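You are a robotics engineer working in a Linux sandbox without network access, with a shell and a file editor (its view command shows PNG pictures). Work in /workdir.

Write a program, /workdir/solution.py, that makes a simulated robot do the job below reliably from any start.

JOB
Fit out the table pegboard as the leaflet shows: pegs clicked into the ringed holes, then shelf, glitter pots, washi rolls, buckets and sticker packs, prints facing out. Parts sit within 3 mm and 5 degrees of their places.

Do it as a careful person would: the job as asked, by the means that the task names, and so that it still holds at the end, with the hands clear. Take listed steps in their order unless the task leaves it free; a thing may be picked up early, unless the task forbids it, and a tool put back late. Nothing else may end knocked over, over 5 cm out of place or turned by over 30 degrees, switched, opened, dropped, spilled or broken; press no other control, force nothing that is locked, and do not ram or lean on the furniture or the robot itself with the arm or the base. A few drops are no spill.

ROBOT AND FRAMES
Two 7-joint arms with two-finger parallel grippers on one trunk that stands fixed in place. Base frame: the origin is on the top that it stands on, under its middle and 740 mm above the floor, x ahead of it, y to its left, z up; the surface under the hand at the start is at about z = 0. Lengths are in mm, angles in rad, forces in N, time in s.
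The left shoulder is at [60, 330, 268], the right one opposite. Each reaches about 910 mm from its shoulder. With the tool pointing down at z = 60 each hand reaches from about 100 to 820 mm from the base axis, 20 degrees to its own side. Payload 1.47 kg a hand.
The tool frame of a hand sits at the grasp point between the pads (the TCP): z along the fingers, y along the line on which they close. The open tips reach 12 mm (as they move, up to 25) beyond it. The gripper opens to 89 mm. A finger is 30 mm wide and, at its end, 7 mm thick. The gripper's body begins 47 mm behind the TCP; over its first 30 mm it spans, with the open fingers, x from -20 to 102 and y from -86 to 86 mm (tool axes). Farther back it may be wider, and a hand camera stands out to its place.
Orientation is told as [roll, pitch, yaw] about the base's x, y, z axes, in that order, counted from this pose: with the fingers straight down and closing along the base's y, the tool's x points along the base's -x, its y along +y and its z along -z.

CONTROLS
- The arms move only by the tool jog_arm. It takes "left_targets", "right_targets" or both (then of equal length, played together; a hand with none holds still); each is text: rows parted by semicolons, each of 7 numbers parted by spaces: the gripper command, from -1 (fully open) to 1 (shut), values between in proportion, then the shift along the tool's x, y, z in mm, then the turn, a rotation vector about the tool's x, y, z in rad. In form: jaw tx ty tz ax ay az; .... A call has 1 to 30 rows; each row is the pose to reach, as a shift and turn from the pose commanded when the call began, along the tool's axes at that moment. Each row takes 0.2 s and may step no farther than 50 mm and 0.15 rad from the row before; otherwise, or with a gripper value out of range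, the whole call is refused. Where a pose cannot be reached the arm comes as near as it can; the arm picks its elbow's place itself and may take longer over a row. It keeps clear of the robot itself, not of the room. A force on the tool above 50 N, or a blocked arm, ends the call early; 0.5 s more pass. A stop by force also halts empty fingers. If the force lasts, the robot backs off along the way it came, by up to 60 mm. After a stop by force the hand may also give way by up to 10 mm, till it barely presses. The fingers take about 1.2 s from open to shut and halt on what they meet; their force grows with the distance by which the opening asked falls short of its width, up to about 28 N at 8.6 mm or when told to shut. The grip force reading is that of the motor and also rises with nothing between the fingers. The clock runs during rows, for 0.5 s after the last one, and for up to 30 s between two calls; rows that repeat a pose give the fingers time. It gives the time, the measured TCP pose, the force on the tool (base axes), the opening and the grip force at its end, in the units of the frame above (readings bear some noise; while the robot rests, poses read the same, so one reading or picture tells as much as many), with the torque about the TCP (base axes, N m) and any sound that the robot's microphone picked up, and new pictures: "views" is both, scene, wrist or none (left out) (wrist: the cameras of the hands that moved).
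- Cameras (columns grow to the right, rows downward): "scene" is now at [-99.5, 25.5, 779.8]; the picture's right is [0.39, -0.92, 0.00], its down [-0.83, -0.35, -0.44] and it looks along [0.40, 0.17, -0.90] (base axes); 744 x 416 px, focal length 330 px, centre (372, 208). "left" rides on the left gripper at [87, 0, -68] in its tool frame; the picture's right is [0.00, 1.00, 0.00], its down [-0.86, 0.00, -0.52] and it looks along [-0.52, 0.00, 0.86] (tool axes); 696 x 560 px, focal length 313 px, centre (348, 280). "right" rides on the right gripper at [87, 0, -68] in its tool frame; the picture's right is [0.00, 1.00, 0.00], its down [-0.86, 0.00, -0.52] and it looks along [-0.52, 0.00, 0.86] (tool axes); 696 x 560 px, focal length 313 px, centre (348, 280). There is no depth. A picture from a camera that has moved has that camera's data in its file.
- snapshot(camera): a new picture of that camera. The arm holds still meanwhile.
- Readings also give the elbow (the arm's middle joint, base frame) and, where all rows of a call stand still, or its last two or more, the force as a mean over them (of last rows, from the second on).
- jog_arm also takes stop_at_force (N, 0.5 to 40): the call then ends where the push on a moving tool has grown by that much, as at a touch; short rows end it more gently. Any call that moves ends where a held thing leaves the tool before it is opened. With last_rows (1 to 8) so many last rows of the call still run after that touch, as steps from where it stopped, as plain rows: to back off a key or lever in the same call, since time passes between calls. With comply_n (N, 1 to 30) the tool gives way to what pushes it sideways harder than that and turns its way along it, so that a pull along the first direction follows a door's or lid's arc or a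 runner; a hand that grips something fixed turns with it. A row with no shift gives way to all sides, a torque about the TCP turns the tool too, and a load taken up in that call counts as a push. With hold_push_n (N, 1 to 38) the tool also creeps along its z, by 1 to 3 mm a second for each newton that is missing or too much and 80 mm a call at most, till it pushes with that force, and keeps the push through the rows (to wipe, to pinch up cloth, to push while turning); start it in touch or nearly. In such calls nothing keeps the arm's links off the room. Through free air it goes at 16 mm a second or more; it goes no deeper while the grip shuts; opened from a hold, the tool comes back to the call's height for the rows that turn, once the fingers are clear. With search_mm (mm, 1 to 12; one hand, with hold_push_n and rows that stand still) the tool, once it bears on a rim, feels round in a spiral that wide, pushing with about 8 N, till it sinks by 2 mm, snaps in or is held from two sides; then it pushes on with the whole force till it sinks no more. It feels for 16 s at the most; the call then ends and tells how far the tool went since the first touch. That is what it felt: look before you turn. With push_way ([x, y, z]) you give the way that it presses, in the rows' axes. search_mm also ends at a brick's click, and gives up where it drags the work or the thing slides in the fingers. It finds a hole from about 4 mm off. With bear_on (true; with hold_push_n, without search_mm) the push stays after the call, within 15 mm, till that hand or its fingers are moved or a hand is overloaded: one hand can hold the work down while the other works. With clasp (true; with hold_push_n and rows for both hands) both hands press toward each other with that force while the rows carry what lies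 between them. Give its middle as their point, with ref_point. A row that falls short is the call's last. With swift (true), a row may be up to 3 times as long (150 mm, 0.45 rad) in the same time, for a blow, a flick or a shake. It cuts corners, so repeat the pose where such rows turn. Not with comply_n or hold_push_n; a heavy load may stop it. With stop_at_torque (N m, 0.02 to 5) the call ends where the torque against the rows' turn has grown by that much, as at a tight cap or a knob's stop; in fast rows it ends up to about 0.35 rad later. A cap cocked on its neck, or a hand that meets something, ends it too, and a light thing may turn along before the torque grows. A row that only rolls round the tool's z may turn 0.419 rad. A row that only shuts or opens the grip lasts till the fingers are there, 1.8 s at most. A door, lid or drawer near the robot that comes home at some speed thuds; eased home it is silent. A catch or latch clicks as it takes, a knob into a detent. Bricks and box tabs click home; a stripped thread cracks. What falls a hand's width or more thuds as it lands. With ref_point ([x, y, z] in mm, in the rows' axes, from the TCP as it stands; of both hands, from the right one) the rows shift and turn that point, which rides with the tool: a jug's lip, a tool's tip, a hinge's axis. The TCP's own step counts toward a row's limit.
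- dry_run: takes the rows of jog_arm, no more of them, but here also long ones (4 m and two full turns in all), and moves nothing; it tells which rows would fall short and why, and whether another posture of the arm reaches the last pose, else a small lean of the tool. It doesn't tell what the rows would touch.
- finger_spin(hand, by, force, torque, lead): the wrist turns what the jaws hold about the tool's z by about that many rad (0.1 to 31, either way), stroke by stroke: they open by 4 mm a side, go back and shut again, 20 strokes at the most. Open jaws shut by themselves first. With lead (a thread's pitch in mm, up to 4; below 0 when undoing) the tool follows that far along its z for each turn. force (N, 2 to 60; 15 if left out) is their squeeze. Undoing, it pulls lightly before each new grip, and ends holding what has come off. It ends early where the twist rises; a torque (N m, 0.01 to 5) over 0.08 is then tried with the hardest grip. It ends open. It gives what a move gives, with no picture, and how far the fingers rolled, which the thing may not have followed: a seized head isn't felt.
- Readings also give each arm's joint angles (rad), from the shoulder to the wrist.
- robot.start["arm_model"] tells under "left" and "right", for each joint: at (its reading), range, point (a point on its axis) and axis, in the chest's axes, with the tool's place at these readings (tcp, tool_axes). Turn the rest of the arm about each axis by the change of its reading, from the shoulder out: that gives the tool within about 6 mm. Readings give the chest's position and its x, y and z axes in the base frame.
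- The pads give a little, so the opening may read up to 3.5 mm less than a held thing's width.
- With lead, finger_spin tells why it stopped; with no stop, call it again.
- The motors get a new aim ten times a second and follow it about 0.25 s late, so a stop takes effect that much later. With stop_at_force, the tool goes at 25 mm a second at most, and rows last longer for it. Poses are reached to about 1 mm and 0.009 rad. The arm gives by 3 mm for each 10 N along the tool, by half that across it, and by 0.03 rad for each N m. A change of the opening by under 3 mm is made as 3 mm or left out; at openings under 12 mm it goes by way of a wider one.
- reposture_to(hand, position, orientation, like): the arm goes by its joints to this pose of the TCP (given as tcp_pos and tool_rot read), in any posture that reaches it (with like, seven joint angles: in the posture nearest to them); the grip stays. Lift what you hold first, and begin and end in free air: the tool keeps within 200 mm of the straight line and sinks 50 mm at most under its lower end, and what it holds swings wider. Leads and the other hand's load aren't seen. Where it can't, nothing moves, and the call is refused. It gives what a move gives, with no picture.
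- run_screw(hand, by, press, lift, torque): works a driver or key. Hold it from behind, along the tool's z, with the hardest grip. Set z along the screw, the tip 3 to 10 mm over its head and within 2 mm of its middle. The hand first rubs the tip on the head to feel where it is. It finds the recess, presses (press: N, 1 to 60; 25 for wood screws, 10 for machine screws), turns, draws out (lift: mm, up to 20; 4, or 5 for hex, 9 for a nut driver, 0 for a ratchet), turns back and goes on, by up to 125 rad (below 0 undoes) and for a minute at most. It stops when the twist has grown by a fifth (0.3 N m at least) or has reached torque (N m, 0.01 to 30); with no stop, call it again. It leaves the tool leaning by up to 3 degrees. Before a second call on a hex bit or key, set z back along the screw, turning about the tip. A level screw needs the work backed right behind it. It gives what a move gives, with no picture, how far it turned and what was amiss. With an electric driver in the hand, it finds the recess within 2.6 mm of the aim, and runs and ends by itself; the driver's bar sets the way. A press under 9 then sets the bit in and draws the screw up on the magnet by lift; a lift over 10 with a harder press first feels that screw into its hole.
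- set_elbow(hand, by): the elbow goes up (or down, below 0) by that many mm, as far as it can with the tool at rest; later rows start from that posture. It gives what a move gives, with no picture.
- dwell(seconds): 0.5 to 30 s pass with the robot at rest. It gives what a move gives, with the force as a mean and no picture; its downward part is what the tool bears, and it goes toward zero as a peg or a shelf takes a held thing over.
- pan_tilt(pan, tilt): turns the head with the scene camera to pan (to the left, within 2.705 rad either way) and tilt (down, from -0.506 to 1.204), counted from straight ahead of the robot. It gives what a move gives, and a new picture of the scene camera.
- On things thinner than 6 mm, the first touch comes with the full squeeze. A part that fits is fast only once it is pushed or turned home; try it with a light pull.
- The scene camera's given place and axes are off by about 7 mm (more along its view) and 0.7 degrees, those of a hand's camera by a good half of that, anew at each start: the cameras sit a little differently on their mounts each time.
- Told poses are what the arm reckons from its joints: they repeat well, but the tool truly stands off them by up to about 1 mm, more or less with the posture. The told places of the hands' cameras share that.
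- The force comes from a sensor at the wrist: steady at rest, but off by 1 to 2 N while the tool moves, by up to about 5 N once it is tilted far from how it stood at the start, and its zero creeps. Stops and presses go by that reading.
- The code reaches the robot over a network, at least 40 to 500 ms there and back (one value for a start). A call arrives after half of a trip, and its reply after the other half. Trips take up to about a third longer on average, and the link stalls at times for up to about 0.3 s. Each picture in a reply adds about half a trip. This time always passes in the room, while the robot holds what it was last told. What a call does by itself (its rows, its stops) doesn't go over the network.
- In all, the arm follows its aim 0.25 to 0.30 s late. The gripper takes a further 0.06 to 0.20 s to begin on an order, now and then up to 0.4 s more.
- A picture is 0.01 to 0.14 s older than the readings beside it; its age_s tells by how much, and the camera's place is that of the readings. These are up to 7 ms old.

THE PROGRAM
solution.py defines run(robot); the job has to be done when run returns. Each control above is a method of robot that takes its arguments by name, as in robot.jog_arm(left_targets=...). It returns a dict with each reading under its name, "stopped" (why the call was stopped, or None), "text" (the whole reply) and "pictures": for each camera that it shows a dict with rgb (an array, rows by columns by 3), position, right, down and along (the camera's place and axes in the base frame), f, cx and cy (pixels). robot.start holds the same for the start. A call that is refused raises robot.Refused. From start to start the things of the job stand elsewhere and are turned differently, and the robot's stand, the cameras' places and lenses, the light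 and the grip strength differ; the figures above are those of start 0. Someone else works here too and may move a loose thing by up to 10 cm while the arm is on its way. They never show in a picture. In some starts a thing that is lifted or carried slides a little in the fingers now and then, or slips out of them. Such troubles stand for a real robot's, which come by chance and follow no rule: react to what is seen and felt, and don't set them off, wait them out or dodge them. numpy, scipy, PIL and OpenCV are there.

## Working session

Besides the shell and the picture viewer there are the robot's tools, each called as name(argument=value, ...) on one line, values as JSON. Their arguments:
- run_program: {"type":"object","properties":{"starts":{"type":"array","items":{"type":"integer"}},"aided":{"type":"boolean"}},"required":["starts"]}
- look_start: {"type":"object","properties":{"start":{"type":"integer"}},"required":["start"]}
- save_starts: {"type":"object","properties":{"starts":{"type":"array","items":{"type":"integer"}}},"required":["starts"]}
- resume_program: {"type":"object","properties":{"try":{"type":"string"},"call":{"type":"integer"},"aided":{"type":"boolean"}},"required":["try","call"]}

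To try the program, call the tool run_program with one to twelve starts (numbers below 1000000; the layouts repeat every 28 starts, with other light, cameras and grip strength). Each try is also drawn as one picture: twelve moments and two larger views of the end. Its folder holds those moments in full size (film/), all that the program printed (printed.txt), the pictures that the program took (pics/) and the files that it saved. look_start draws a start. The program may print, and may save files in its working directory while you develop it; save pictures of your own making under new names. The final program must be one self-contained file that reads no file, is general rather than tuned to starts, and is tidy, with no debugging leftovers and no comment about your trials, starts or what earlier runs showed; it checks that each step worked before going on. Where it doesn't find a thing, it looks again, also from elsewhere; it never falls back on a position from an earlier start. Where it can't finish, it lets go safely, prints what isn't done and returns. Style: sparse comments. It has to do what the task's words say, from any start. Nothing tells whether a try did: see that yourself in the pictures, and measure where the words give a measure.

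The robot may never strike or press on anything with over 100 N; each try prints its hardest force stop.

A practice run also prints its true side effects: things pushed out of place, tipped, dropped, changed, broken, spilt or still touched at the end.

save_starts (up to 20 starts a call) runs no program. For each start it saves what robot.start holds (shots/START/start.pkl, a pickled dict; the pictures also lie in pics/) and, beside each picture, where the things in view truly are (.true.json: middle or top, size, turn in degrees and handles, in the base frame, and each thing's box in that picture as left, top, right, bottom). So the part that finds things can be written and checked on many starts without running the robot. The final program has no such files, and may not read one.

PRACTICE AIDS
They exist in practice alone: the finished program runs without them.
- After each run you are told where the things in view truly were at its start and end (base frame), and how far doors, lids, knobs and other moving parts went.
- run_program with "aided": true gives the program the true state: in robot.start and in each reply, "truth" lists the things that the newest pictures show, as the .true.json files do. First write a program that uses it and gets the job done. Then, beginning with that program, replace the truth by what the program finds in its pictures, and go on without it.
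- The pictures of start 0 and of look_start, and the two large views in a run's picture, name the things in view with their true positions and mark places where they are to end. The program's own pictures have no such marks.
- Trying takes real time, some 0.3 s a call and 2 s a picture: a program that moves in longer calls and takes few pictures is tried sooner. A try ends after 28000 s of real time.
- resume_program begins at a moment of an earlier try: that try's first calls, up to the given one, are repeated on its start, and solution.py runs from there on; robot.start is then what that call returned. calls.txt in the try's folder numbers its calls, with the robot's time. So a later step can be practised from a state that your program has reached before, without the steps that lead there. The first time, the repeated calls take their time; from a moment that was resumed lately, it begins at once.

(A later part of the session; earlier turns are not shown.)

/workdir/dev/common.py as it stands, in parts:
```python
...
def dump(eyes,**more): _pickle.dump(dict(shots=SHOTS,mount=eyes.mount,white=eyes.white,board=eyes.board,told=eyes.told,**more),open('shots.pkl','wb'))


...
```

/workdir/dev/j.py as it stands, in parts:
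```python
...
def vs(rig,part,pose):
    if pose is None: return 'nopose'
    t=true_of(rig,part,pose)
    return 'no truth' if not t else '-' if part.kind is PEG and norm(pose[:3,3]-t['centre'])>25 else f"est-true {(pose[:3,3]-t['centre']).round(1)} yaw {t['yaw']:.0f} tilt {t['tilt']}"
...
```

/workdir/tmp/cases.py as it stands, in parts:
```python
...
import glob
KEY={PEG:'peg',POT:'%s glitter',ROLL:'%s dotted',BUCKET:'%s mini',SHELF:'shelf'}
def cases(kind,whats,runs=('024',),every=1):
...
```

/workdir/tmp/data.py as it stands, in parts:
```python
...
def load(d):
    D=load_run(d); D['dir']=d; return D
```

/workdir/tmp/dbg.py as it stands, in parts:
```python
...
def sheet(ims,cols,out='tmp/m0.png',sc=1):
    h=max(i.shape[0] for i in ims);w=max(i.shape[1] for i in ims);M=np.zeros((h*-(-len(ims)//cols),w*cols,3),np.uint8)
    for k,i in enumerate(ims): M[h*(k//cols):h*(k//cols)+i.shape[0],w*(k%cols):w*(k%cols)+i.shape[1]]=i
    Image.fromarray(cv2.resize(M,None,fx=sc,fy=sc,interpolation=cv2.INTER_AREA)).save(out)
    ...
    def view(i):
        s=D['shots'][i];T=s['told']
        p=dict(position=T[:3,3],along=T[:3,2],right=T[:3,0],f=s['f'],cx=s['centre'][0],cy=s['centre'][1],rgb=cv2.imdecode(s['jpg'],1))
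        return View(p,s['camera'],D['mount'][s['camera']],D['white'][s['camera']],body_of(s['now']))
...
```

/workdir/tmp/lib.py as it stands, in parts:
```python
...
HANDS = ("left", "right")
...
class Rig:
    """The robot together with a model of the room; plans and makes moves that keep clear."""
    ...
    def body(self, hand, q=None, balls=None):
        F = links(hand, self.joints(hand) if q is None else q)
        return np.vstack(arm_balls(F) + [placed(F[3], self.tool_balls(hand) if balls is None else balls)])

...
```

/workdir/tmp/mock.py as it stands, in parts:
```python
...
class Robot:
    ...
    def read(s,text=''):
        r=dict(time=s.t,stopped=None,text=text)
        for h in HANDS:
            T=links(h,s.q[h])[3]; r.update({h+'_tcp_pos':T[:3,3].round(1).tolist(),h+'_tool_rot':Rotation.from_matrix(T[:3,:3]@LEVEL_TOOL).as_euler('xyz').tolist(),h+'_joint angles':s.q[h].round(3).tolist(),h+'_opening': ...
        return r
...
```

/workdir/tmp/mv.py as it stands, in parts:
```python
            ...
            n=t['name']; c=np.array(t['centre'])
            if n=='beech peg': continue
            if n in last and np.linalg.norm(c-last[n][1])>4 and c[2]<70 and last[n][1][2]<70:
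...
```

```bash
cd /workdir && for s in 85 86 87 89 90 92 93 94 95 98 99 100; do echo "== $s"; grep '>>>' runs/025_start$s/log.txt | grep -E 'DROP|find .* True|not to be found|missed|get at it|no way|not where' | cut -c5-150 | awk '{k=$1 $2 $3 $4; if (k!=p) print; p=k}' | grep -v 'was None.*yaw.*tilt [01]$' | tail -n +3 | head -32; done | cut -c1-140 | head -230
```

```text
== 85
  find rack tray v4r,5r,9l,10l True L0.71 [ 345.5 -139.9   -0.     0.    -0.    -0.1] was None no truth
  find shelf v4r,5r,9l,10l True L0.88 [217.  476.   15.1  -0.5  -2.3  11.9] was None est-true [-0.  -0.   0.1] yaw -168 tilt 2
  find star pack v4r,5r,9l,10l True L0.69 [ 447.9 -194.7   54.    -6.8    6.6  -91. ] was None est-true [2.9 0.3 1. ] yaw -90 tilt 7
  find dot pack v4r,5r,9l,10l True L0.72 [446.4 -83.7  53.6  -2.8   4.6 -87. ] was None est-true [1.4 1.3 0.6] yaw -90 tilt 7
  DROP peg 6 #182 at [478. 468. 240.] hung False
  !trouble it is not to be found seek
  find peg 6 v37l,38l True L0.68 [ 509.4  319.8    6.1 -107.8   26.4  108.7] was None est-true [-1.6 -1.2 -5.9] yaw -133 tilt 81
  find peg 6 v39l,40l True L0.75 [422.6 391.5  25.8   2.7  89.2   2.8] was None -
  !trouble the hands can't get at it advance
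  !trouble the fingers missed it fail
== 86
  find rack tray v4r,5r,9l,10l True L0.74 [ 346.9 -339.2   -0.2    0.3   -0.3    0.1] was None no truth
  find shelf v4r,5r,9l,10l True L0.83 [203.1 103.7  12.8  -0.9  -2.6  20.2] was None est-true [ 1.1 -0.3 -2.2] yaw 20 tilt 2
  find star pack v4r,5r,9l,10l True L0.79 [ 447.6 -395.2   53.9   -4.6    3.8  -90.2] was None est-true [ 2.6 -0.2  0.9] yaw -90 tilt 7
  find dot pack v4r,5r,9l,10l True L0.71 [ 447.2 -285.2   54.8   -4.1    4.7  -89.4] was None est-true [ 2.2 -0.2  1.8] yaw -90 tilt 7
  DROP peg 3 #98 at [413. 268. 140.] hung False
  !trouble it is not to be found seek
  find peg 3 v27l,28l True L0.63 [453.8 239.9  28.5 -69.   71.1  70.4] was None -
  find peg 3 v29l,30l True L0.64 [454.  244.7  34.  -70.8  66.9  67.4] was None -
  !trouble the hands can't get at it advance
  find peg 3 v31l,32l True L0.61 [454.  251.7  33.5 -69.8  68.6  69.2] was None -
  !trouble the hands can't get at it advance
  find peg 3 v33l,34l True L0.61 [454.2 251.6  33.9 -69.8  68.7  69.2] was None -
  !trouble the hands can't get at it advance
  !trouble the fingers missed it fail
  find peg 3 v51l,52l,53l True L0.66 [ 370.5 -202.1    7.1   -0.6   89.9    0.6] was None -
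  find peg 3 v54r,55r,56r True L0.80 [417.2  60.2   7.5  -3.7  89.   -4.7] was None -
  !trouble the hands can't get at it advance
  !trouble it is not to be found seek
  DROP gold pot #448 at [441. 171. 132.] hung False
  DROP black roll #598 at [ 450. -197.  188.] hung False
  !trouble it is not to be found seek
  DROP teal bucket #754 at [ 349. -438.  122.] hung False
  find teal bucket v124r,125r True L0.56 [ 349.  -508.    27.5   80.7   -3.1    5.9] was None est-true [1.  3.  0.5] yaw 175 tilt 97
  DROP dot pack #899 at [ 447. -281.  208.] hung False
  !trouble it is not to be found seek
== 87
  find rack tray v4r,5r,9l,10l True L0.72 [ 351.8 -125.7   -0.6   -0.2   -0.2    1. ] was None no truth
  find dot pack v4r,5r,9l,10l True L0.76 [451.6 -69.8  52.8  -4.7   5.2 -88. ] was None est-true [ 1.6 -1.8 -0.2] yaw -89 tilt 7
  DROP peg 4 #198 at [403. 325. 133.] hung False
  !trouble it is not to be found seek
== 89
  find rack tray v4r,5r,9l,10l True L0.73 [ 344.3 -136.8   -0.1    0.    -0.2    0.2] was None no truth
  find shelf v4r,5r,9l,10l True L0.86 [239.2 512.4  17.1  -0.9   1.  113.7] was None est-true [-0.8  0.4  1.1] yaw 114 tilt 2
  find star pack v4r,5r,9l,10l True L0.69 [ 446.3 -192.8   54.8   -6.5    6.5  -89.7] was None est-true [1.3 2.2 1.8] yaw -90 tilt 7
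  find dot pack v4r,5r,9l,10l True L0.68 [444.2 -82.5  53.2  -5.4   5.1 -89.2] was None est-true [-0.8  2.5  0.2] yaw -90 tilt 7
  DROP peg 1 #59 at [329. 492. 186.] hung False
  find peg 1 v12l,13l,14l True L0.71 [437.8  -4.2   7.4   1.3  90.    0.2] was None -
  !trouble it is not to be found seek
  find peg 1 v24l,25l,26l,27l True L0.68 [372.4 418.4  28.   -1.5  88.2   2.2] was None -
  !trouble it is not to be found seek
  DROP shelf #412 at [241. 516.  99.] hung False
  DROP gold pot #499 at [490. 385. 307.] hung False
  find gold pot v75l,76l,77l True L0.64 [ 254.5  467.9   21.7 -107.    31.8  108. ] was None est-true [-0.5  0.9  0.7] yaw -124 tilt 90
  DROP teal bucket #781 at [ 298. -139.  107.] hung False
  DROP star pack #899 at [392. -82. 135.] hung False
  !trouble it is not to be found seek
== 90
  find rack tray v4r,5r,9l,10l True L0.73 [ 349.1 -340.3   -0.    -0.1   -0.1    1.7] was None no truth
  find shelf v4r,5r,9l,10l True L0.92 [162.4 161.9  15.7  -1.4  -3.    9.3] was None est-true [-0.6 -0.1  0.7] yaw 10 tilt 2
  find star pack v4r,5r,9l,10l True L0.74 [ 452.1 -397.    53.2   -4.7    3.5  -88.1] was None est-true [1.1 1.  0.2] yaw -88 tilt 7
  find dot pack v4r,5r,9l,10l True L0.60 [ 447.6 -286.5   54.9   -4.7    5.   -85.8] was None est-true [-0.4  1.5  1.9] yaw -88 tilt 7
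  DROP peg 1 #61 at [436. 232. 147.] hung False
== 92
  find rack tray v4r,5r,9l,10l True L0.74 [347.  -40.6  -0.1   0.2  -0.1  -0.2] was None no truth
  find star pack v4r,5r,9l,10l True L0.75 [447.2 -95.5  54.6  -5.5   4.1 -89.8] was None est-true [ 2.2 -0.5  1.6] yaw -90 tilt 7
  find dot pack v4r,5r,9l,10l True L0.79 [446.3  15.   54.1  -5.3   5.6 -89.6] was None est-true [1.3 0.  1.1] yaw -90 tilt 7
  DROP peg 2 #85 at [338. 564. 146.] hung False
  find peg 2 v14l,15l,16l,17l,18l,19l True L0.62 [451.6 517.9  25.8 -72.7  68.4  72. ] was None -
  !trouble it is not to be found seek
  DROP peg 4 #212 at [483. 370. 205.] hung False
  find peg 4 v41l,42l True L0.67 [418.9 477.5  27.9  -3.1  90.9   3.3] was None -
  !trouble the fingers missed it fail
  find peg 4 v45l,46l True L0.66 [417.  478.4  25.9  -2.6  89.8   3. ] was None -
  !trouble the fingers missed it fail
  !trouble it is not to be found seek
  DROP shelf #474 at [364. 215. 210.] hung False
  find shelf v79l,80l True L0.85 [335.5 244.3  14.6   0.5  -1.9  51.4] was None est-true [ 0.5  0.3 -0.4] yaw 51 tilt 2
  DROP gold pot #554 at [455. 449. 256.] hung False
  find gold pot v91l,92l,93l,94l,95l True L0.72 [561.2 613.   22.3   1.3  -1.9   1.4] was None est-true [ 0.2 -0.   0.3] yaw -149 tilt 180
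  DROP red bucket #811 at [381. 118. 118.] hung False
  find red bucket v134l,135l,136l,137l,138r,139l True L0.58 [460.2 170.3  26.1  36.7  84.6  55.9] was None est-true [1.2 1.3 1.1] yaw 93 til
  !trouble it is not to be found seek
  DROP dot pack #972 at [441.  15. 154.] hung False
  find dot pack v166l,167l True L0.61 [501.9  -2.   -3.7 -60.3  78.9 -67.6] was None est-true [  1.9  16.  -22.7] yaw -96 tilt 96
== 93
  find rack tray v4r,5r,9l,10l True L0.73 [344.5  62.7   0.    0.1   0.    0. ] was None no truth
  find shelf v4r,5r,9l,10l True L0.91 [158.6 617.5  14.5  -2.8   0.2 143.6] was None est-true [-0.4  0.5 -0.5] yaw -36 tilt 2
  find star pack v4r,5r,9l,10l True L0.62 [445.3   6.   53.5  -5.3   3.8 -90.6] was None est-true [0.3 1.  0.5] yaw -90 tilt 7
  find dot pack v4r,5r,9l,10l True L0.72 [445.  116.3  54.4  -4.3   4.9 -89.1] was None est-true [-0.   1.3  1.4] yaw -90 tilt 7
  DROP peg 3 #87 at [361. 561. 104.] hung False
  !trouble it is not to be found seek
  find peg 3 v25l,26l True L0.63 [401.  622.7  26.9 -14.8  88.1   2.1] was None -
  !trouble it is not to be found seek
  DROP peg 5 #191 at [497. 271.  99.] hung False
  find peg 5 v39l,40l True L0.71 [492.7 309.3   5.8 -27.6  86.6  27.7] was None est-true [-0.3  0.3 -0.2] yaw -54 tilt 90
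  DROP peg 5 #217 at [506. 179. 149.] hung False
  find peg 5 v43l,44l,45l True L0.62 [364.7 758.   42.6   3.7   0.5   1.4] was None -
  !trouble it is not to be found seek
  DROP shelf #519 at [281. -94. 190.] hung False
  DROP pink pot #642 at [393. 606. 219.] hung False
  find pink pot v107l,108l,109l,110l True L0.70 [150.3 243.5  14.5 -99.9  45.2 101.4] was None est-true [-0.7  0.5 -0.5] yaw 45 tilt 90
  !trouble it was not where it had been pick
  !trouble it was not where it had been pick
  DROP teal bucket #973 at [409.  70. 170.] hung False
  !trouble it is not to be found seek
  DROP star pack #1068 at [450.   4. 101.] hung False
  !trouble it is not to be found seek
== 94
  find rack tray v4r,5r,9l,10l True L0.76 [345.9 -41.7   0.2  -0.3   0.    0.2] was None no truth
  find shelf v4r,5r,9l,10l True L0.84 [232.3 624.5  14.8  -1.7   0.6 115.8] was None est-true [ 0.3  0.5 -0.2] yaw -64 tilt 2
  find star pack v4r,5r,9l,10l True L0.72 [448.5 -97.9  54.   -6.    6.2 -90.5] was None est-true [ 3.5 -2.9  1. ] yaw -90 tilt 7
  find dot pack v4r,5r,9l,10l True L0.77 [445.3  13.6  53.2  -5.8   6.3 -89.3] was None est-true [ 0.3 -1.4  0.2] yaw -90 tilt 7
  DROP peg 1 #63 at [491. 360. 148.] hung False
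  find peg 1 v12l,13l True L0.70 [ 428.7  501.6   29.2 -127.9    6.9  124.2] was None -
  find peg 1 v14l,15l,16l,17l,18l True L0.76 [345.7  90.2   7.1  -0.1  89.8   0.1] was None -
  !trouble the hands can't get at it advance
  find peg 1 v19l,20l,21l True L0.69 [405.7  90.8   8.7   1.9  89.9   2. ] was None -
  !trouble the hands can't get at it advance
  !trouble the fingers missed it fail
  !trouble the fingers missed it fail
  DROP peg 4 #254 at [420. 479. 144.] hung False
  !trouble it is not to be found seek
  find peg tray v72l,73l True L0.74 [348.1 517.1   0.1  -0.4   0.   -3.2] was None no truth
  !trouble it was not where it had been pick
  find peg tray v75l,76l True L0.79 [351.2 517.3   0.2  -0.5  -0.4  -3.7] was None no truth
  !trouble it was not where it had been pick
  find peg tray v78l,79l True L0.79 [351.1 517.3   0.2  -0.4  -0.3  -3.7] was None no truth
  !trouble it was not where it had been pick
  find peg tray v81l,82l True L0.79 [351.1 517.3   0.1  -0.4  -0.4  -3.6] was None no truth
  !trouble it was not where it had been pick
  find peg tray v84l,85l True L0.79 [351.1 517.2   0.2  -0.4  -0.3  -3.6] was None no truth
  !trouble it was not where it had been pick
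  !trouble it is not to be found seek
  DROP blue pot #682 at [518. 310. 340.] hung False
  find blue pot v108l,109l,110l,111l True L0.71 [ 530.   302.8   16.6 -124.8    0.7  121.1] was None est-true [-1.  -0.2  1.6] yaw 88 tilt 9
  DROP blue pot #715 at [426. 368. 218.] hung False
  find blue pot v114l,115l,116l,117l True L0.73 [458.9 411.7  19.9 -83.9  57.4  81.3] was None est-true [-0.1  0.7 -1.1] yaw -161 tilt 90
  find blue pot v118l,119l True L0.73 [458.2 411.3  19.1 -84.3  56.9  79.6] was None est-true [-0.8  0.3 -1.9] yaw -161 tilt 90
  !trouble the hands can't get at it advance
  find blue pot v120l,121l True L0.74 [458.2 411.2  19.2 -82.6  62.1  83.2] was None est-true [-0.8  0.2 -1.8] yaw -161 tilt 90
== 95
  find rack tray v4r,5r,9l,10l True L0.75 [345.8 -41.7  -0.2  -0.   -0.1   0. ] was None no truth
  find shelf v4r,5r,9l,10l True L0.85 [193.8 515.4  14.3   0.   -2.2  27. ] was None est-true [ 0.8  0.4 -0.7] yaw 27 tilt 2
  find star pack v4r,5r,9l,10l True L0.76 [448.6 -96.9  53.4  -6.3   5.5 -90.7] was None est-true [ 3.6 -1.9  0.4] yaw -90 tilt 7
  find dot pack v4r,5r,9l,10l True L0.73 [446.   13.9  55.2  -4.1   4.8 -88.4] was None est-true [ 1.  -1.1  2.2] yaw -90 tilt 7
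  DROP peg 7 #198 at [413. 366.  98.] hung False
  find peg 7 v24l,25l True L0.74 [ 483.6  344.5    5.9 -118.9   19.7  116.7] was None -
  DROP pink pot #442 at [336. 406. 173.] hung False
  find pink pot v53l,54l,55l True L0.75 [ 383.3  210.9   14.3 -103.9   38.5  105.8] was None est-true [-0.7  0.9 -0.7] yaw -129 tilt 90
  DROP black roll #568 at [372. 118.  77.] hung False
  find black roll v69l,70l True L0.92 [307.5 135.8   7.3  -0.6  -0.1   0.8] was None est-true [ 0.5 -0.2 -0.7] yaw -58 tilt 180
  DROP red bucket #753 at [363. -20. 113.] hung False
  !trouble it is not to be found seek
  DROP star pack #849 at [488. 161. 264.] hung False
  find star pack v119l,120l True L0.71 [429.2 149.4   0.7  71.8 -63.4 -59.8] was None est-true [ 0.2  0.4 -1.3] yaw -80 tilt 90
  find star pack v121l,122l True L0.70 [429.3 148.8   2.2  74.2 -61.3 -62.8] was None est-true [ 0.3 -0.2  0.2] yaw -80 tilt 90
  !trouble the hands can't get at it advance
  !trouble it is not to be found seek
== 98
  find rack tray v4r,5r,9l,10l True L0.71 [ 345.8 -189.1    0.1    0.4   -0.    -0.1] was None no truth
  find star pack v4r,5r,9l,10l True L0.74 [ 447.4 -245.1   54.6   -5.3    5.5  -90.3] was None est-true [ 2.4 -0.1  1.6] yaw -90 tilt 7
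  find dot pack v4r,5r,9l,10l True L0.71 [ 446.1 -133.9   55.3   -4.1    4.9  -88.9] was None est-true [1.1 1.1 2.3] yaw -90 tilt 7
  DROP peg 3 #213 at [503. 276. 151.] hung False
  find peg 3 v40l,41l True L0.68 [453.4 404.7  11.2 -73.5  66.3  73.5] was None -
  find peg 3 v42l,43l True L0.69 [425.4 413.8  28.6 -72.5  65.6  74.2] was None -
  !trouble the hands can't get at it advance
  find peg 3 v44l,45l True L0.61 [383.  481.9  29.3  -3.9  86.6   7.8] was None -
  !trouble the hands can't get at it advance
  find peg 3 v46l,47l True L0.67 [484.1 452.1   7.7  -9.1  90.8   5.1] was None est-true [-5.9 -2.9  1.7] yaw 100 tilt 90
  !trouble the hands can't get at it advance
  !trouble the fingers missed it fail
  find peg 3 v66l,67l,68l True L0.75 [330.6 -58.3   9.2  -5.2  89.7  -3.5] was None -
  find peg 3 v69l,70l,71l True L0.73 [321.5 241.8   9.7  -3.2  86.6   2.9] was None -
  !trouble the hands can't get at it advance
  !trouble the fingers missed it fail
  find peg 3 v74l,75l,76l True L0.72 [324.  -56.9   8.5   0.5  88.3  -3.7] was None -
  find peg 3 v77l,78l,79l True L0.71 [397.6 632.6  47.9  -5.5   1.5  -1.1] was None -
  !trouble the hands can't get at it advance
  find peg 3 v82l,83l True L0.65 [446.6 471.7   7.9 -71.3  67.6  77.5] was None -
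  !trouble it was not where it had been pick
  find peg 3 v84l,85l True L0.82 [489.2 452.9   6.6  -7.2  89.2   7.8] was None est-true [-0.8 -2.1  0.6] yaw 100 tilt 90
  !trouble the hands can't get at it advance
  DROP pink roll #748 at [395. 183.  72.] hung False
  DROP teal bucket #814 at [ 352. -229.  105.] hung False
  DROP dot pack #992 at [ 466. -117.  231.] hung False
  !trouble it is not to be found seek
== 99
  find rack tray v4r,5r,9l,10l True L0.75 [344.2 -43.    0.2  -0.2  -0.2   0. ] was None no truth
  find star pack v4r,5r,9l,10l True L0.72 [446.  -97.9  54.8  -6.1   5.6 -90.6] was None est-true [ 1.  -2.9  1.8] yaw -90 tilt 7
  find dot pack v4r,5r,9l,10l True L0.75 [443.5  13.2  52.8  -5.4   5.7 -89.2] was None est-true [-1.5 -1.8 -0.2] yaw -90 tilt 7
  DROP peg 8 #260 at [441. 363. 153.] hung False
  find peg 8 v32l,33l True L0.68 [457.3 530.7  32.1 -71.7  71.2  67.5] was None -
  !trouble the fingers missed it fail
  find peg 8 v36l,37l,38l True L0.63 [458.3 553.2  31.6 -70.7  76.5  69.5] was None -
  find peg 8 v41l,42l,43l True L0.65 [457.7 559.6  32.2 -63.1  68.3  78.2] was None -
  !trouble it was not where it had been pick
  find peg 8 v53l,54l True L0.74 [516.7  62.1  11.7 -33.8  92.3  19.2] was None -
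  find peg 8 v55l,56l True L0.74 [517.   61.8   7.  -25.1  92.7  28.1] was None -
  !trouble the hands can't get at it advance
  find peg 8 v57l,58l True L0.76 [516.9  61.9   5.6 -22.8  91.6  30.3] was None -
  !trouble the hands can't get at it advance
  find peg tray v60l,61l True L0.79 [349.7 501.4  -0.8  -0.4  -0.1  -3. ] was None no truth
  !trouble it was not where it had been pick
  !trouble the fingers missed it fail
  find peg 8 v66l,67l,68l True L0.78 [352.8 316.6   1.1 -98.9  45.3 101.9] was None -
  !trouble the hands can't get at it advance
  find peg 8 v69l,70l True L0.73 [ 351.2  315.9    2.8 -104.1   45.    95.1] was None -
  !trouble the hands can't get at it advance
  find peg 8 v73l,74l True L0.76 [354.2 312.9   3.7 -98.5  44.9 101.3] was None -
  !trouble the hands can't get at it advance
  find peg 8 v75l,76l True L0.76 [354.  312.9   3.3 -98.2  44.4 101. ] was None -
  !trouble the hands can't get at it advance
  !trouble the fingers missed it fail
  find peg tray v81l,82l True L0.76 [349.1 503.2  -0.7  -0.3  -0.   -4. ] was None no truth
  !trouble it was not where it had been pick
  find peg tray v84l,85l True L0.69 [346.  501.8  -1.   -0.3   0.   -2.7] was None no truth
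  !trouble it was not where it had been pick
  !trouble it was not where it had been pick
  DROP shelf #565 at [299.  -0. 239.] hung False
== 100
  find rack tray v4r,5r,9l,10l True L0.66 [ 347.9 -128.3   -0.1   -0.2   -0.5    1.3] was None no truth
  find shelf v4r,5r,9l,10l True L0.81 [229.1 492.2  15.1  -1.   -2.3  28.7] was None est-true [0.1 0.2 0.1] yaw -151 tilt 2
  find star pack v4r,5r,9l,10l True L0.76 [ 453.7 -182.7   53.9   -4.9    3.9  -89.5] was None est-true [1.7 0.3 0.9] yaw -89 tilt 7
  find dot pack v4r,5r,9l,10l True L0.79 [451.6 -72.2  53.7  -3.4   4.8 -87.5] was None est-true [1.6 0.8 0.7] yaw -89 tilt 7
  DROP peg 1 #66 at [462. 208. 164.] hung False
  find peg 1 v12l,13l True L0.74 [ 477.4  152.9    3.9 -101.8   49.8   91.5] was None est-true [-1.6 -1.1 -2.1] yaw -140 tilt 90
  find peg 1 v16l,17l True L0.75 [479.5 153.7   7.5 -94.2  42.2  99.6] was None est-true [ 0.5 -0.3  1.5] yaw -140 tilt 90
  !trouble the hands can't get at it advance
```

```bash
cd /workdir && cat tmp/dbg.py tmp/show.py; ls runs/025_start90/pics | head -8; cat runs/025_start90/pics/$(ls runs/025_start90/pics | grep json | sed -n 9p) | head -c 900; du -sh runs; df -h . | tail -1; nproc; free -m
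```

```text
import os,sys,json,pickle,time; sys.path.insert(0,'.'); sys.path.insert(0,'tmp')
from lib import *
from PIL import Image
np.set_printoptions(suppress=True,precision=2,linewidth=170)
def body_of(now):
    class R: start=now
    r=Rig(R); return np.vstack([r.body(h) for h in HANDS])
def draw(view,items,mask=True,sc=1):
    im=cv2.resize(view.rgb.copy(),None,fx=sc,fy=sc,interpolation=cv2.INTER_CUBIC)
    if mask:
        m=cv2.resize((view.body_depth<9000).astype(np.uint8),None,fx=CELL*sc,fy=CELL*sc,interpolation=cv2.INTER_NEAREST)
        cv2.drawContours(im,cv2.findContours(m,cv2.RETR_LIST,cv2.CHAIN_APPROX_NONE)[0],-1,(0,160,255),1)
    for shape,T,*c in items:
        _,_,uv,n,seen=(v[0] for v in view.trace(shape,(inv(view.pose)@T)[None]))
        for p in uv[seen]: cv2.circle(im,tuple(((p*sc-.5)*16).astype(int).tolist()),14,c[0] if c else (255,0,255),-1,cv2.LINE_AA,4)
    return im
def sheet(ims,cols,out='tmp/m0.png',sc=1):
    h=max(i.shape[0] for i in ims);w=max(i.shape[1] for i in ims);M=np.zeros((h*-(-len(ims)//cols),w*cols,3),np.uint8)
    for k,i in enumerate(ims): M[h*(k//cols):h*(k//cols)+i.shape[0],w*(k%cols):w*(k%cols)+i.shape[1]]=i
    Image.fromarray(cv2.resize(M,None,fx=sc,fy=sc,interpolation=cv2.INTER_AREA)).save(out)
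def load_run(d):
    D=pickle.load(open(d+'/shots.pkl','rb'))
    def view(i):
        s=D['shots'][i];T=s['told']
        p=dict(position=T[:3,3],along=T[:3,2],right=T[:3,0],f=s['f'],cx=s['centre'][0],cy=s['centre'][1],rgb=cv2.imdecode(s['jpg'],1))
        return View(p,s['camera'],D['mount'][s['camera']],D['white'][s['camera']],body_of(s['now']))
    D['view']=view;return D
def kind_of(t):
    n=t['name']
    k=PEG if 'peg' in n else POT if 'glitter' in n else ROLL if 'roll' in n else BUCKET if 'bucket' in n else PACK if 'pack' in n else SHELF
    c={'beech':'wood','pot':'wood','star':'black','dot':'white'}.get(n.split()[0],n.split()[0])
    T=shift(np.array(t['centre'],float)-(0,0,.5 if k in(PEG,ROLL) else 0))@turn(Z*t['yaw']*DEG)
    if k is PACK: T=T@turn(-X*t['tilt']*DEG)
    return k,c,T
from dbg import *
# show.py run cols scale views...
D=load_run(sys.argv[1]); K={t.name:t.kind for t in leaflet()}; ims=[]
for a in sys.argv[4:]:
    i=int(a.rstrip('n')); v=D['view'](i); items=[]
    if not a.endswith('n'):
        for m in D['shots'][i].get('marks',[]):
            if m.get('prior') is not None: items.append((K[m['name']],m['prior'],(0,255,255)))
            if m.get('pose') is not None: items.append((K[m['name']],m['pose']))
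    im=draw(v,items,mask=not a.endswith('n')); cv2.putText(im,a,(5,20),0,.7,(255,0,255),2); ims.append(im)
sheet(ims,int(sys.argv[2]),sc=float(sys.argv[3]))
000_left.json
000_left.png
000_right.json
000_right.png
000_scene.json
000_scene.png
008_right.json
008_right.png
{"position": [351.6, -58.2, 308.4], "right": [0.401, 0.143, 0.9048], "down": [0.1548, -0.9841, 0.0868], "along": [0.9028, 0.1053, -0.4168], "f": 313.2, "cx": 348.0, "cy": 280.0, "age_s": 0.044}3.7G	runs
/dev/vda        252G  5.3G   76G   7% /
2
               total        used        free      shared  buff/cache   available
Mem:            3984         348        3556          13         305        3635
Swap:              0           0           0
```

```bash
cd /workdir && export OMP_NUM_THREADS=1; cat > tmp/pics.py <<'E'
# pics.py cols scale start:view ... (raw pictures by snapshot index; env RUN)
import sys,os,glob; sys.path.insert(0,'tmp')
from dbg import *
R=os.environ.get('RUN','025'); ims=[]
for a in sys.argv[3:]:
    s,v=a.split(':'); fs=sorted(glob.glob(f'runs/{R}_start{s}/pics/*.png'),key=lambda f:int(os.path.basename(f).split('_')[0]))[2:]
    im=np.array(Image.open(fs[int(v)]).convert('RGB')); cv2.putText(im,a,(5,20),0,.7,(255,0,255),2); ims.append(im)
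sheet(ims,int(sys.argv[1]),sc=float(sys.argv[2]))
E
python3 tmp/pics.py 3 0.85 85:37 90:12 87:28 89:12 86:18 93:43
```

```text
(no output)
```

View /workdir/tmp/m0.png

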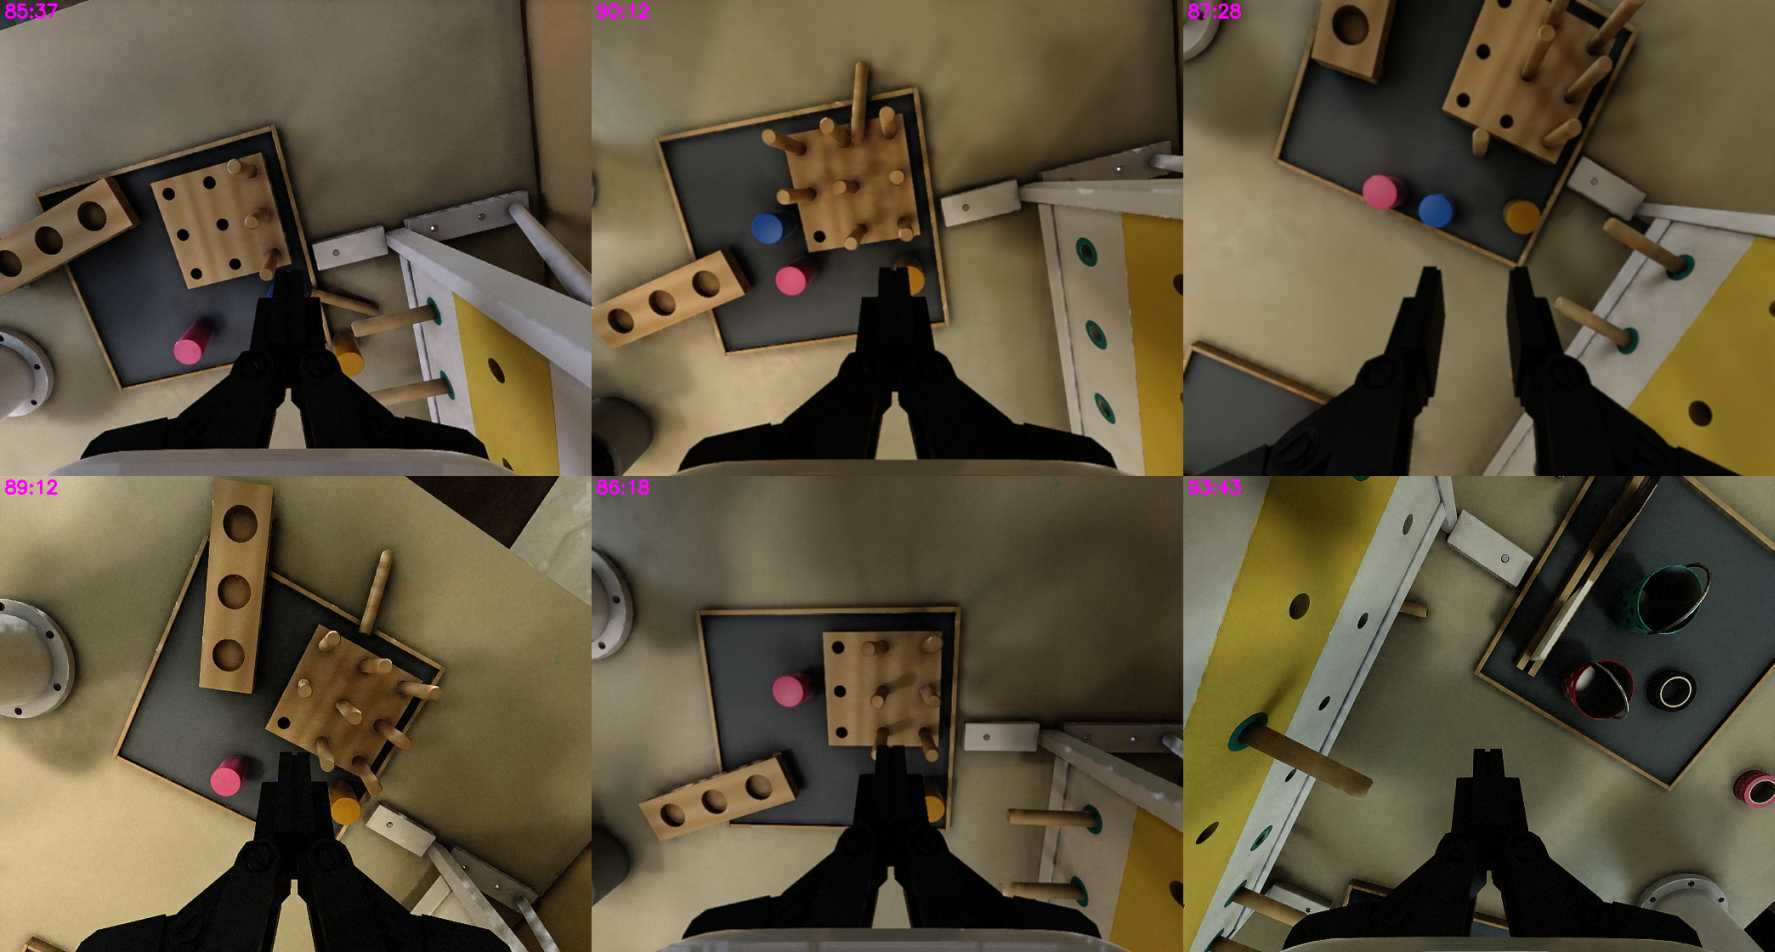

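```bash
cd /workdir && export OMP_NUM_THREADS=1; for s in 86 89 92 93 94 95 98 99; do grep '>>>' runs/025_start$s/log.txt | grep -A2 DROP | grep -v peg | grep -E 'find' | awk -v s=$s '{print s,$3,$4,$5,$6,$7}' ; done | tr '\n' ';'; echo; grep '>>>' runs/025_start95/log.txt | grep -A28 'DROP star' | cut -c1-170
```

```text
86 rack tray v4r,5r,9l,10l True L0.74;86 gold pot v76l,77l True L0.81;86 black roll v98r,99r False L0.59;86 teal bucket v124r,125r True L0.56;86 dot pack v147r,148r False L0.67;89 rack tray v4r,5r,9l,10l True L0.73;89 shelf v63l,64l True L0.84 [244.6;89 gold pot v75l,76l False L0.37;89 teal bucket v116r,117r True L0.69;89 star pack v134r,135r False L0.63;92 rack tray v4r,5r,9l,10l True L0.74;92 shelf v79l,80l True L0.85 [335.5;92 gold pot v91l,92l,93l,94l False L0.32;92 red bucket v134l,135l False L0.41;92 dot pack v166l,167l True L0.61;93 rack tray v4r,5r,9l,10l True L0.73;93 shelf v89r,90r True L0.83 [249.1;93 pink pot v107l,108l False L0.19;93 teal bucket v155r,156r False L0.40;93 star pack v175l,176l False L0.40;94 rack tray v4r,5r,9l,10l True L0.76;94 blue pot v108l,109l,110l,111l True L0.71;94 blue pot v114l,115l,116l,117l True L0.73;94 red bucket v150l,151l True L0.72;94 dot pack v176l,177l False L0.45;95 rack tray v4r,5r,9l,10l True L0.75;95 pink pot v53l,54l False L0.54;95 black roll v69l,70l True L0.92;95 red bucket v99l,100l False L0.38;95 star pack v119l,120l True L0.71;98 rack tray v4r,5r,9l,10l True L0.71;98 pink roll v120l,121l True L0.89;98 teal bucket v130r,131r True L0.78;98 dot pack v157r,158r False L0.68;99 rack tray v4r,5r,9l,10l True L0.75;99 shelf v92l,93l False L0.68 None;99 black roll v112l,113l True L0.83;99 teal bucket v190l,191l False L0.39;
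>>>   DROP star pack #849 at [488. 161. 264.] hung False
>>>   SEEK star pack #849 fallen True near [487.66 161.35 263.67]
>>>   find star pack v119l,120l True L0.71 [429.2 149.4   0.7  71.8 -63.4 -59.8] was None est-true [ 0.2  0.4 -1.3] yaw -80 tilt 90
>>>   SEEK star pack #855 fallen True near [429.2  149.36   0.69]
>>>   find star pack v121l,122l True L0.70 [429.3 148.8   2.2  74.2 -61.3 -62.8] was None est-true [ 0.3 -0.2  0.2] yaw -80 tilt 90
>>>   !trouble the hands can't get at it advance
>>> pick star pack t2259 #862 left cost 5.5 g23
>>>   confirm v123l,124l True L0.72 moved [ 0.1 -0.1 -0.4] est-true [ 0.3 -0.3 -0.2] yaw -80 tilt 90
>>>  hand_over t2295 #877 cost 4.7
>>>   measure v125l,126r L0.66 slide [ 0.9  0.1  0.4 -0.1 -0.3 -0. ] arm [0. 0. 0.] w 62.1 est-true [-0.9 -0.7 -0.2] yaw -30 tilt 0
>>>  place t2329 #889 cost 2.4
>>>   measure v127r,128l L0.83 slide [ 1.5  0.1 -0.1  0.5 -3.   0.2] arm [ 0.2 -0.3  0.1] w 4.0 est-true [0.4 1.5 0.5] yaw -90 tilt 12
>>>   check star pack v129r,130l True L0.86 done False off [ 1.7 -1.2 -1.3  3.4 -1.5  0.6] est-true [ 1.4 -0.6 -0.8] yaw -89 tilt 4
>>> mend star pack t2392 #912 right cost 2.0 g7
>>>   check star pack v131r,132l True L0.87 done False off [ 2.  -1.3 -1.4  3.5 -1.4  0.6] est-true [ 1.7 -0.6 -0.9] yaw -89 tilt 4
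>>>   measure v133r,134l L0.87 slide [ 2.3  0.9 -0.1 -0.3  1.4  0.1] arm [0. 0. 0.] w 4.0 est-true [ 1.2 -1.4 -0. ] yaw -89 tilt 15
>>>   check star pack v135r,136l True L0.85 done True off [ 0.8  0.  -0.8  0.7 -1.1  0.7] est-true [ 1.5 -1.3 -0.3] yaw -89 tilt 1
>>> pick dot pack t2469 #944 right cost 3.7 g7
>>>   confirm v137r,138r True L0.78 moved [-0.2  0.6 -0.7] est-true [ 0.8 -0.5  1.5] yaw -90 tilt 7
>>>  place t2508 #959 cost 2.0
>>>   measure v139r,140l L0.76 slide [0.3 0.5 0.4 0.2 0.3 0.1] arm [ 0.2 -0.3  0.2] w 4.0 est-true [ 0.  -0.6  0.3] yaw -90 tilt 13
>>>   check dot pack v141r,142l True L0.84 done True off [ 0.3 -0.8 -0.4 -1.1 -0.5 -0.2] est-true [ 0.1 -0.1  0.1] yaw -90 tilt 1
>>> inspect t2556 #980
>>>   check shelf v143l,144l True L0.60 done True off [ 1.1  1.9 -1.6  0.  -1.5  0.3] est-true [ 0.4 -0.4 -0.2] yaw 90 tilt 2
>>>   check gold pot v143l,144l True L0.60 done True off [-0.  -1.  -0.2 -0.1 -1.6 -0. ] est-true [ 0.5 -1.4  0.2] yaw -79 tilt 2
>>>   check pink pot v143l,144l True L0.59 done True off [-0.3  0.2 -0.3  0.3 -2.1  0. ] est-true [ 0.6 -0.2  0. ] yaw 87 tilt 2
>>>   check blue pot v143l,144l True L0.65 done True off [ 0.4 -0.  -0.4  0.8  0.3  0. ] est-true [ 1.5 -0.4 -0.1] yaw -152 tilt 2
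>>>   check black roll v143l,144l True L0.77 done True off [ 0.1 -0.7 -0.1 -0.   0.6  1.2] est-true [ 0.8 -1.   0.1] yaw -89 tilt 90
>>>   check pink roll v143l,144l True L0.75 done True off [-0.3 -0.2 -0.2  0.   0.   0.1] est-true [ 0.4 -0.5  0. ] yaw 90 tilt 90
```

```bash
cd /workdir && export OMP_NUM_THREADS=1; python3 tmp/pics.py 4 0.7 86:98 86:147 89:134 92:166 93:155 93:175 94:176 95:99 98:157 99:92 94:118 92:134
```

```text
(no output)
```

View /workdir/tmp/m0.png

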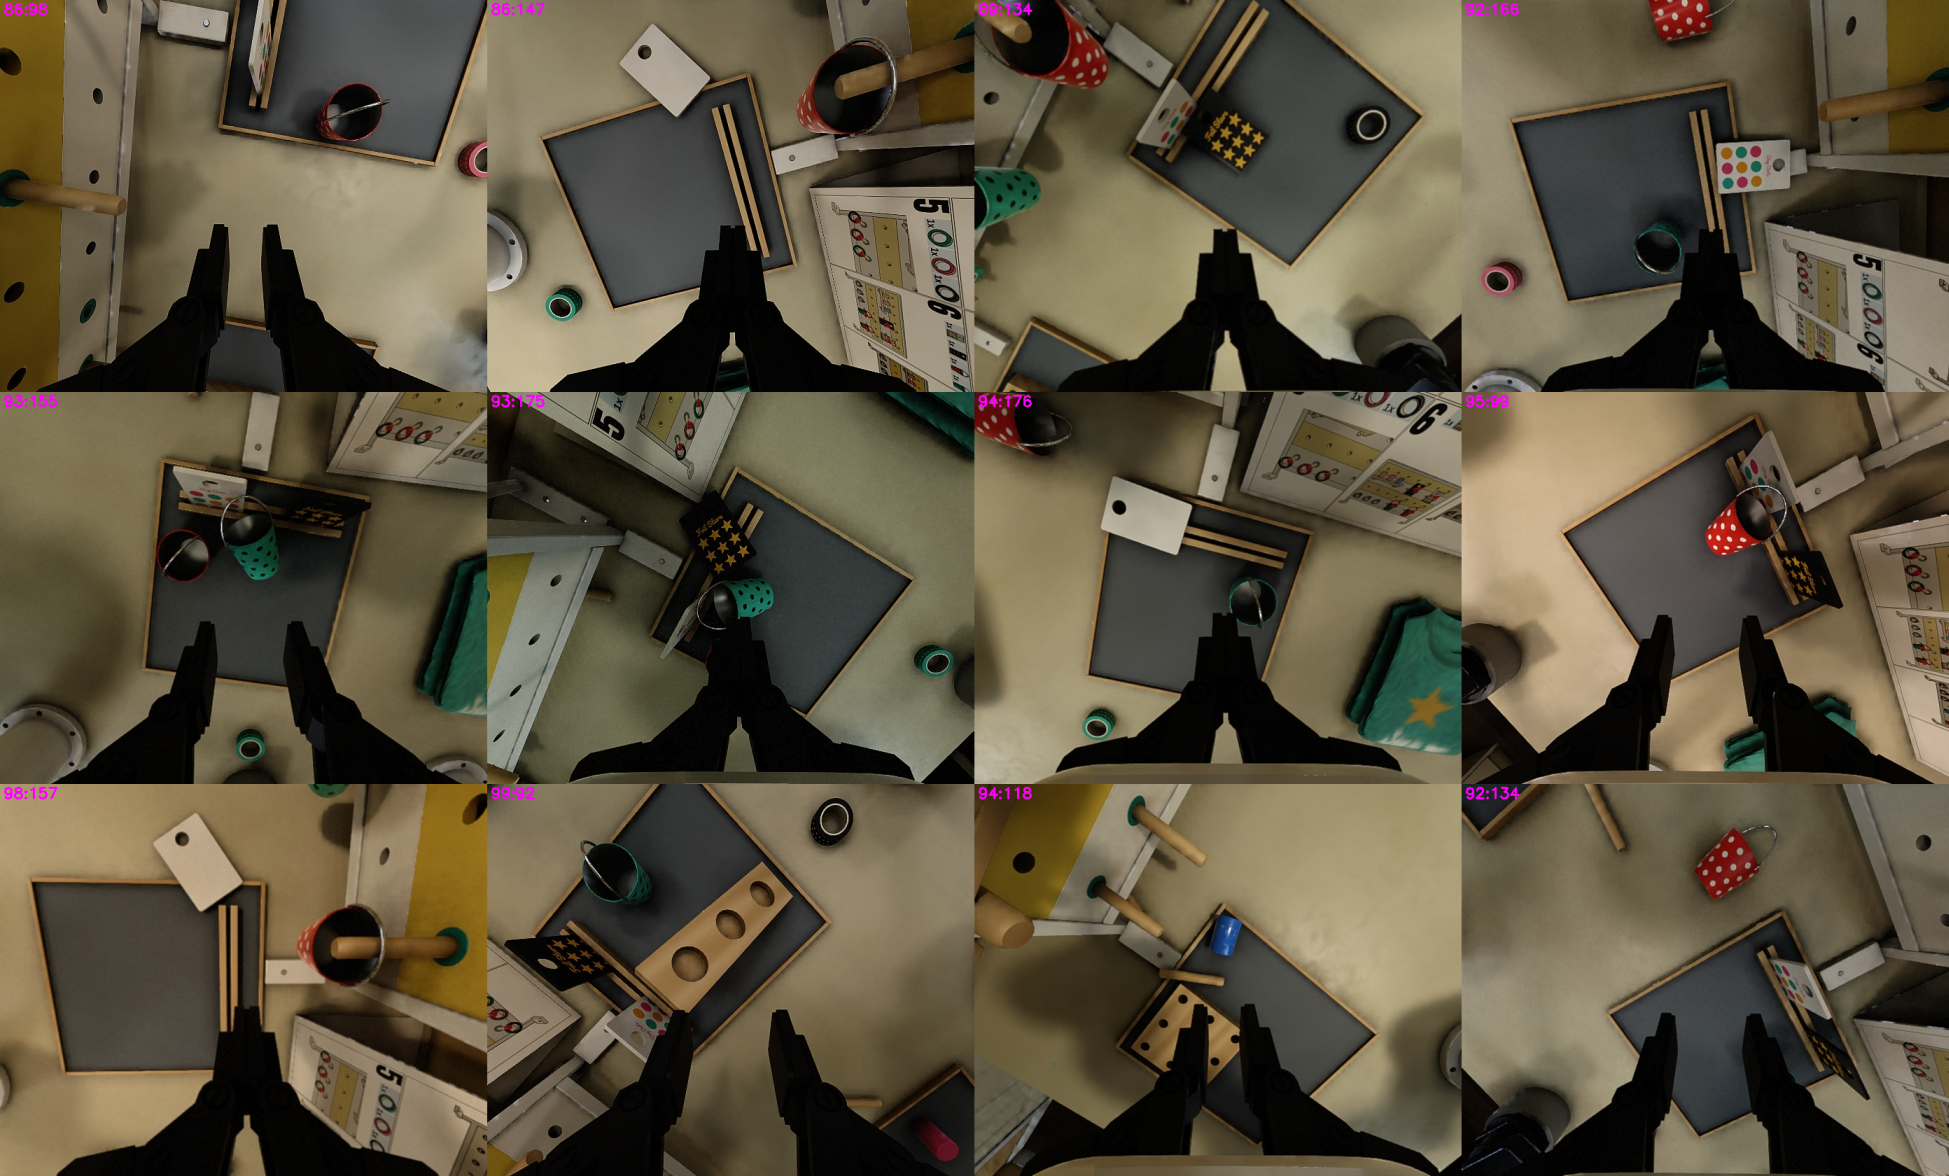

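```bash
cd /workdir
export OMP_NUM_THREADS=1; cat > tmp/mkset.py <<'E'
# collects seek episodes from a run -> tmp/set_RUN.pkl (no pictures)
from dbg import *
import glob,re
R=sys.argv[1]; out=[]
KEY={'peg':'beech peg','pot':'%s glitter','roll':'%s dotted','bucket':'%s mini','pack':'%s sticker','shelf':'shelf'}
for d in sorted(glob.glob(f'runs/{R}_start*')):
    if not os.path.exists(d+'/shots.pkl'): continue
    D=pickle.load(open(d+'/shots.pkl','rb')); L=[l for l in open(d+'/log.txt') if l.startswith('>>>')]
    for s in D['shots']: s.pop('jpg',None)
    pickle.dump(D,open(d+'/shots.pkl','wb'))
    for i,l in enumerate(L):
        m=re.search(r'DROP (.*) #(\d+) at \[(.*)\]',l)
        if not m: continue
        name,call=m[1],int(m[2]); vs=[]
        for k in L[i+1:]:
            f=re.search(f'find {name} v(\\S+)',k)
            if f: vs=[int(x[:-1]) for x in f[1].split(',')]
            if vs and ('SEEK' in k or 'pick' in k): break
        if not vs: continue
        w=name.split(); key=KEY['peg' if w[0]=='peg' else w[-1]].replace('%s',w[0])
        ts=[t for j in vs for t in D['shots'][j]['truth'] if key in t['name'] and (w[0]!='peg' or t['centre'][2]<45 and t['tilt']>8)]
        ts=list({tuple(np.round(np.array(t['centre'])/6)):t for t in ts}.values())
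        out.append(dict(run=d,name=name,call=call,views=vs,at=np.array(m[3].split(),float),truth=ts))
        print(len(out)-1,d[-3:],name,vs[0],len(vs),m[3],[(t['centre'],t['yaw'],t['tilt']) for t in ts])
pickle.dump(out,open(f'tmp/set_{R}.pkl','wb'))
E
python3 - <<'E'
s=open('tmp/dbg.py').read()
s=s.replace("rgb=cv2.imdecode(s['jpg'],1))","rgb=cv2.imdecode(s['jpg'],1) if 'jpg' in s else np.array(Image.open(fs[i]).convert('RGB')))")
s=s.replace("    def view(i):\n","    import glob; fs=sorted(glob.glob(d+'/pics/*.png'),key=lambda f:int(os.path.basename(f).split('_')[0]))[2:]\n    def view(i):\n")
s=s.replace("r=Rig(R); return np.vstack([r.body(h) for h in HANDS])","r=Rig(R); return np.vstack([r.body(h) for h in HANDS])")
open('tmp/dbg.py','w').write(s)
import sys; sys.path.insert(0,'tmp')
from dbg import *
import glob
D=pickle.load(open('runs/025_start95/shots.pkl','rb')); fs=sorted(glob.glob('runs/025_start95/pics/*.png'),key=lambda f:int(os.path.basename(f).split('_')[0]))
print(len(D['shots']),len(fs),fs[:4]); fs=fs[2:]
for i in (1,50,140): print(abs(cv2.imdecode(D['shots'][i]['jpg'],1).astype(int)-np.array(Image.open(fs[i]).convert('RGB'))).max(),fs[i],D['shots'][i]['call'])
E
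```

```text
153 155 ['runs/025_start95/pics/000_scene.png', 'runs/025_start95/pics/000_left.png', 'runs/025_start95/pics/000_right.png', 'runs/025_start95/pics/014_right.png']
0 runs/025_start95/pics/014_right.png 10
0 runs/025_start95/pics/466_right.png 419
0 runs/025_start95/pics/1034_left.png 968
```

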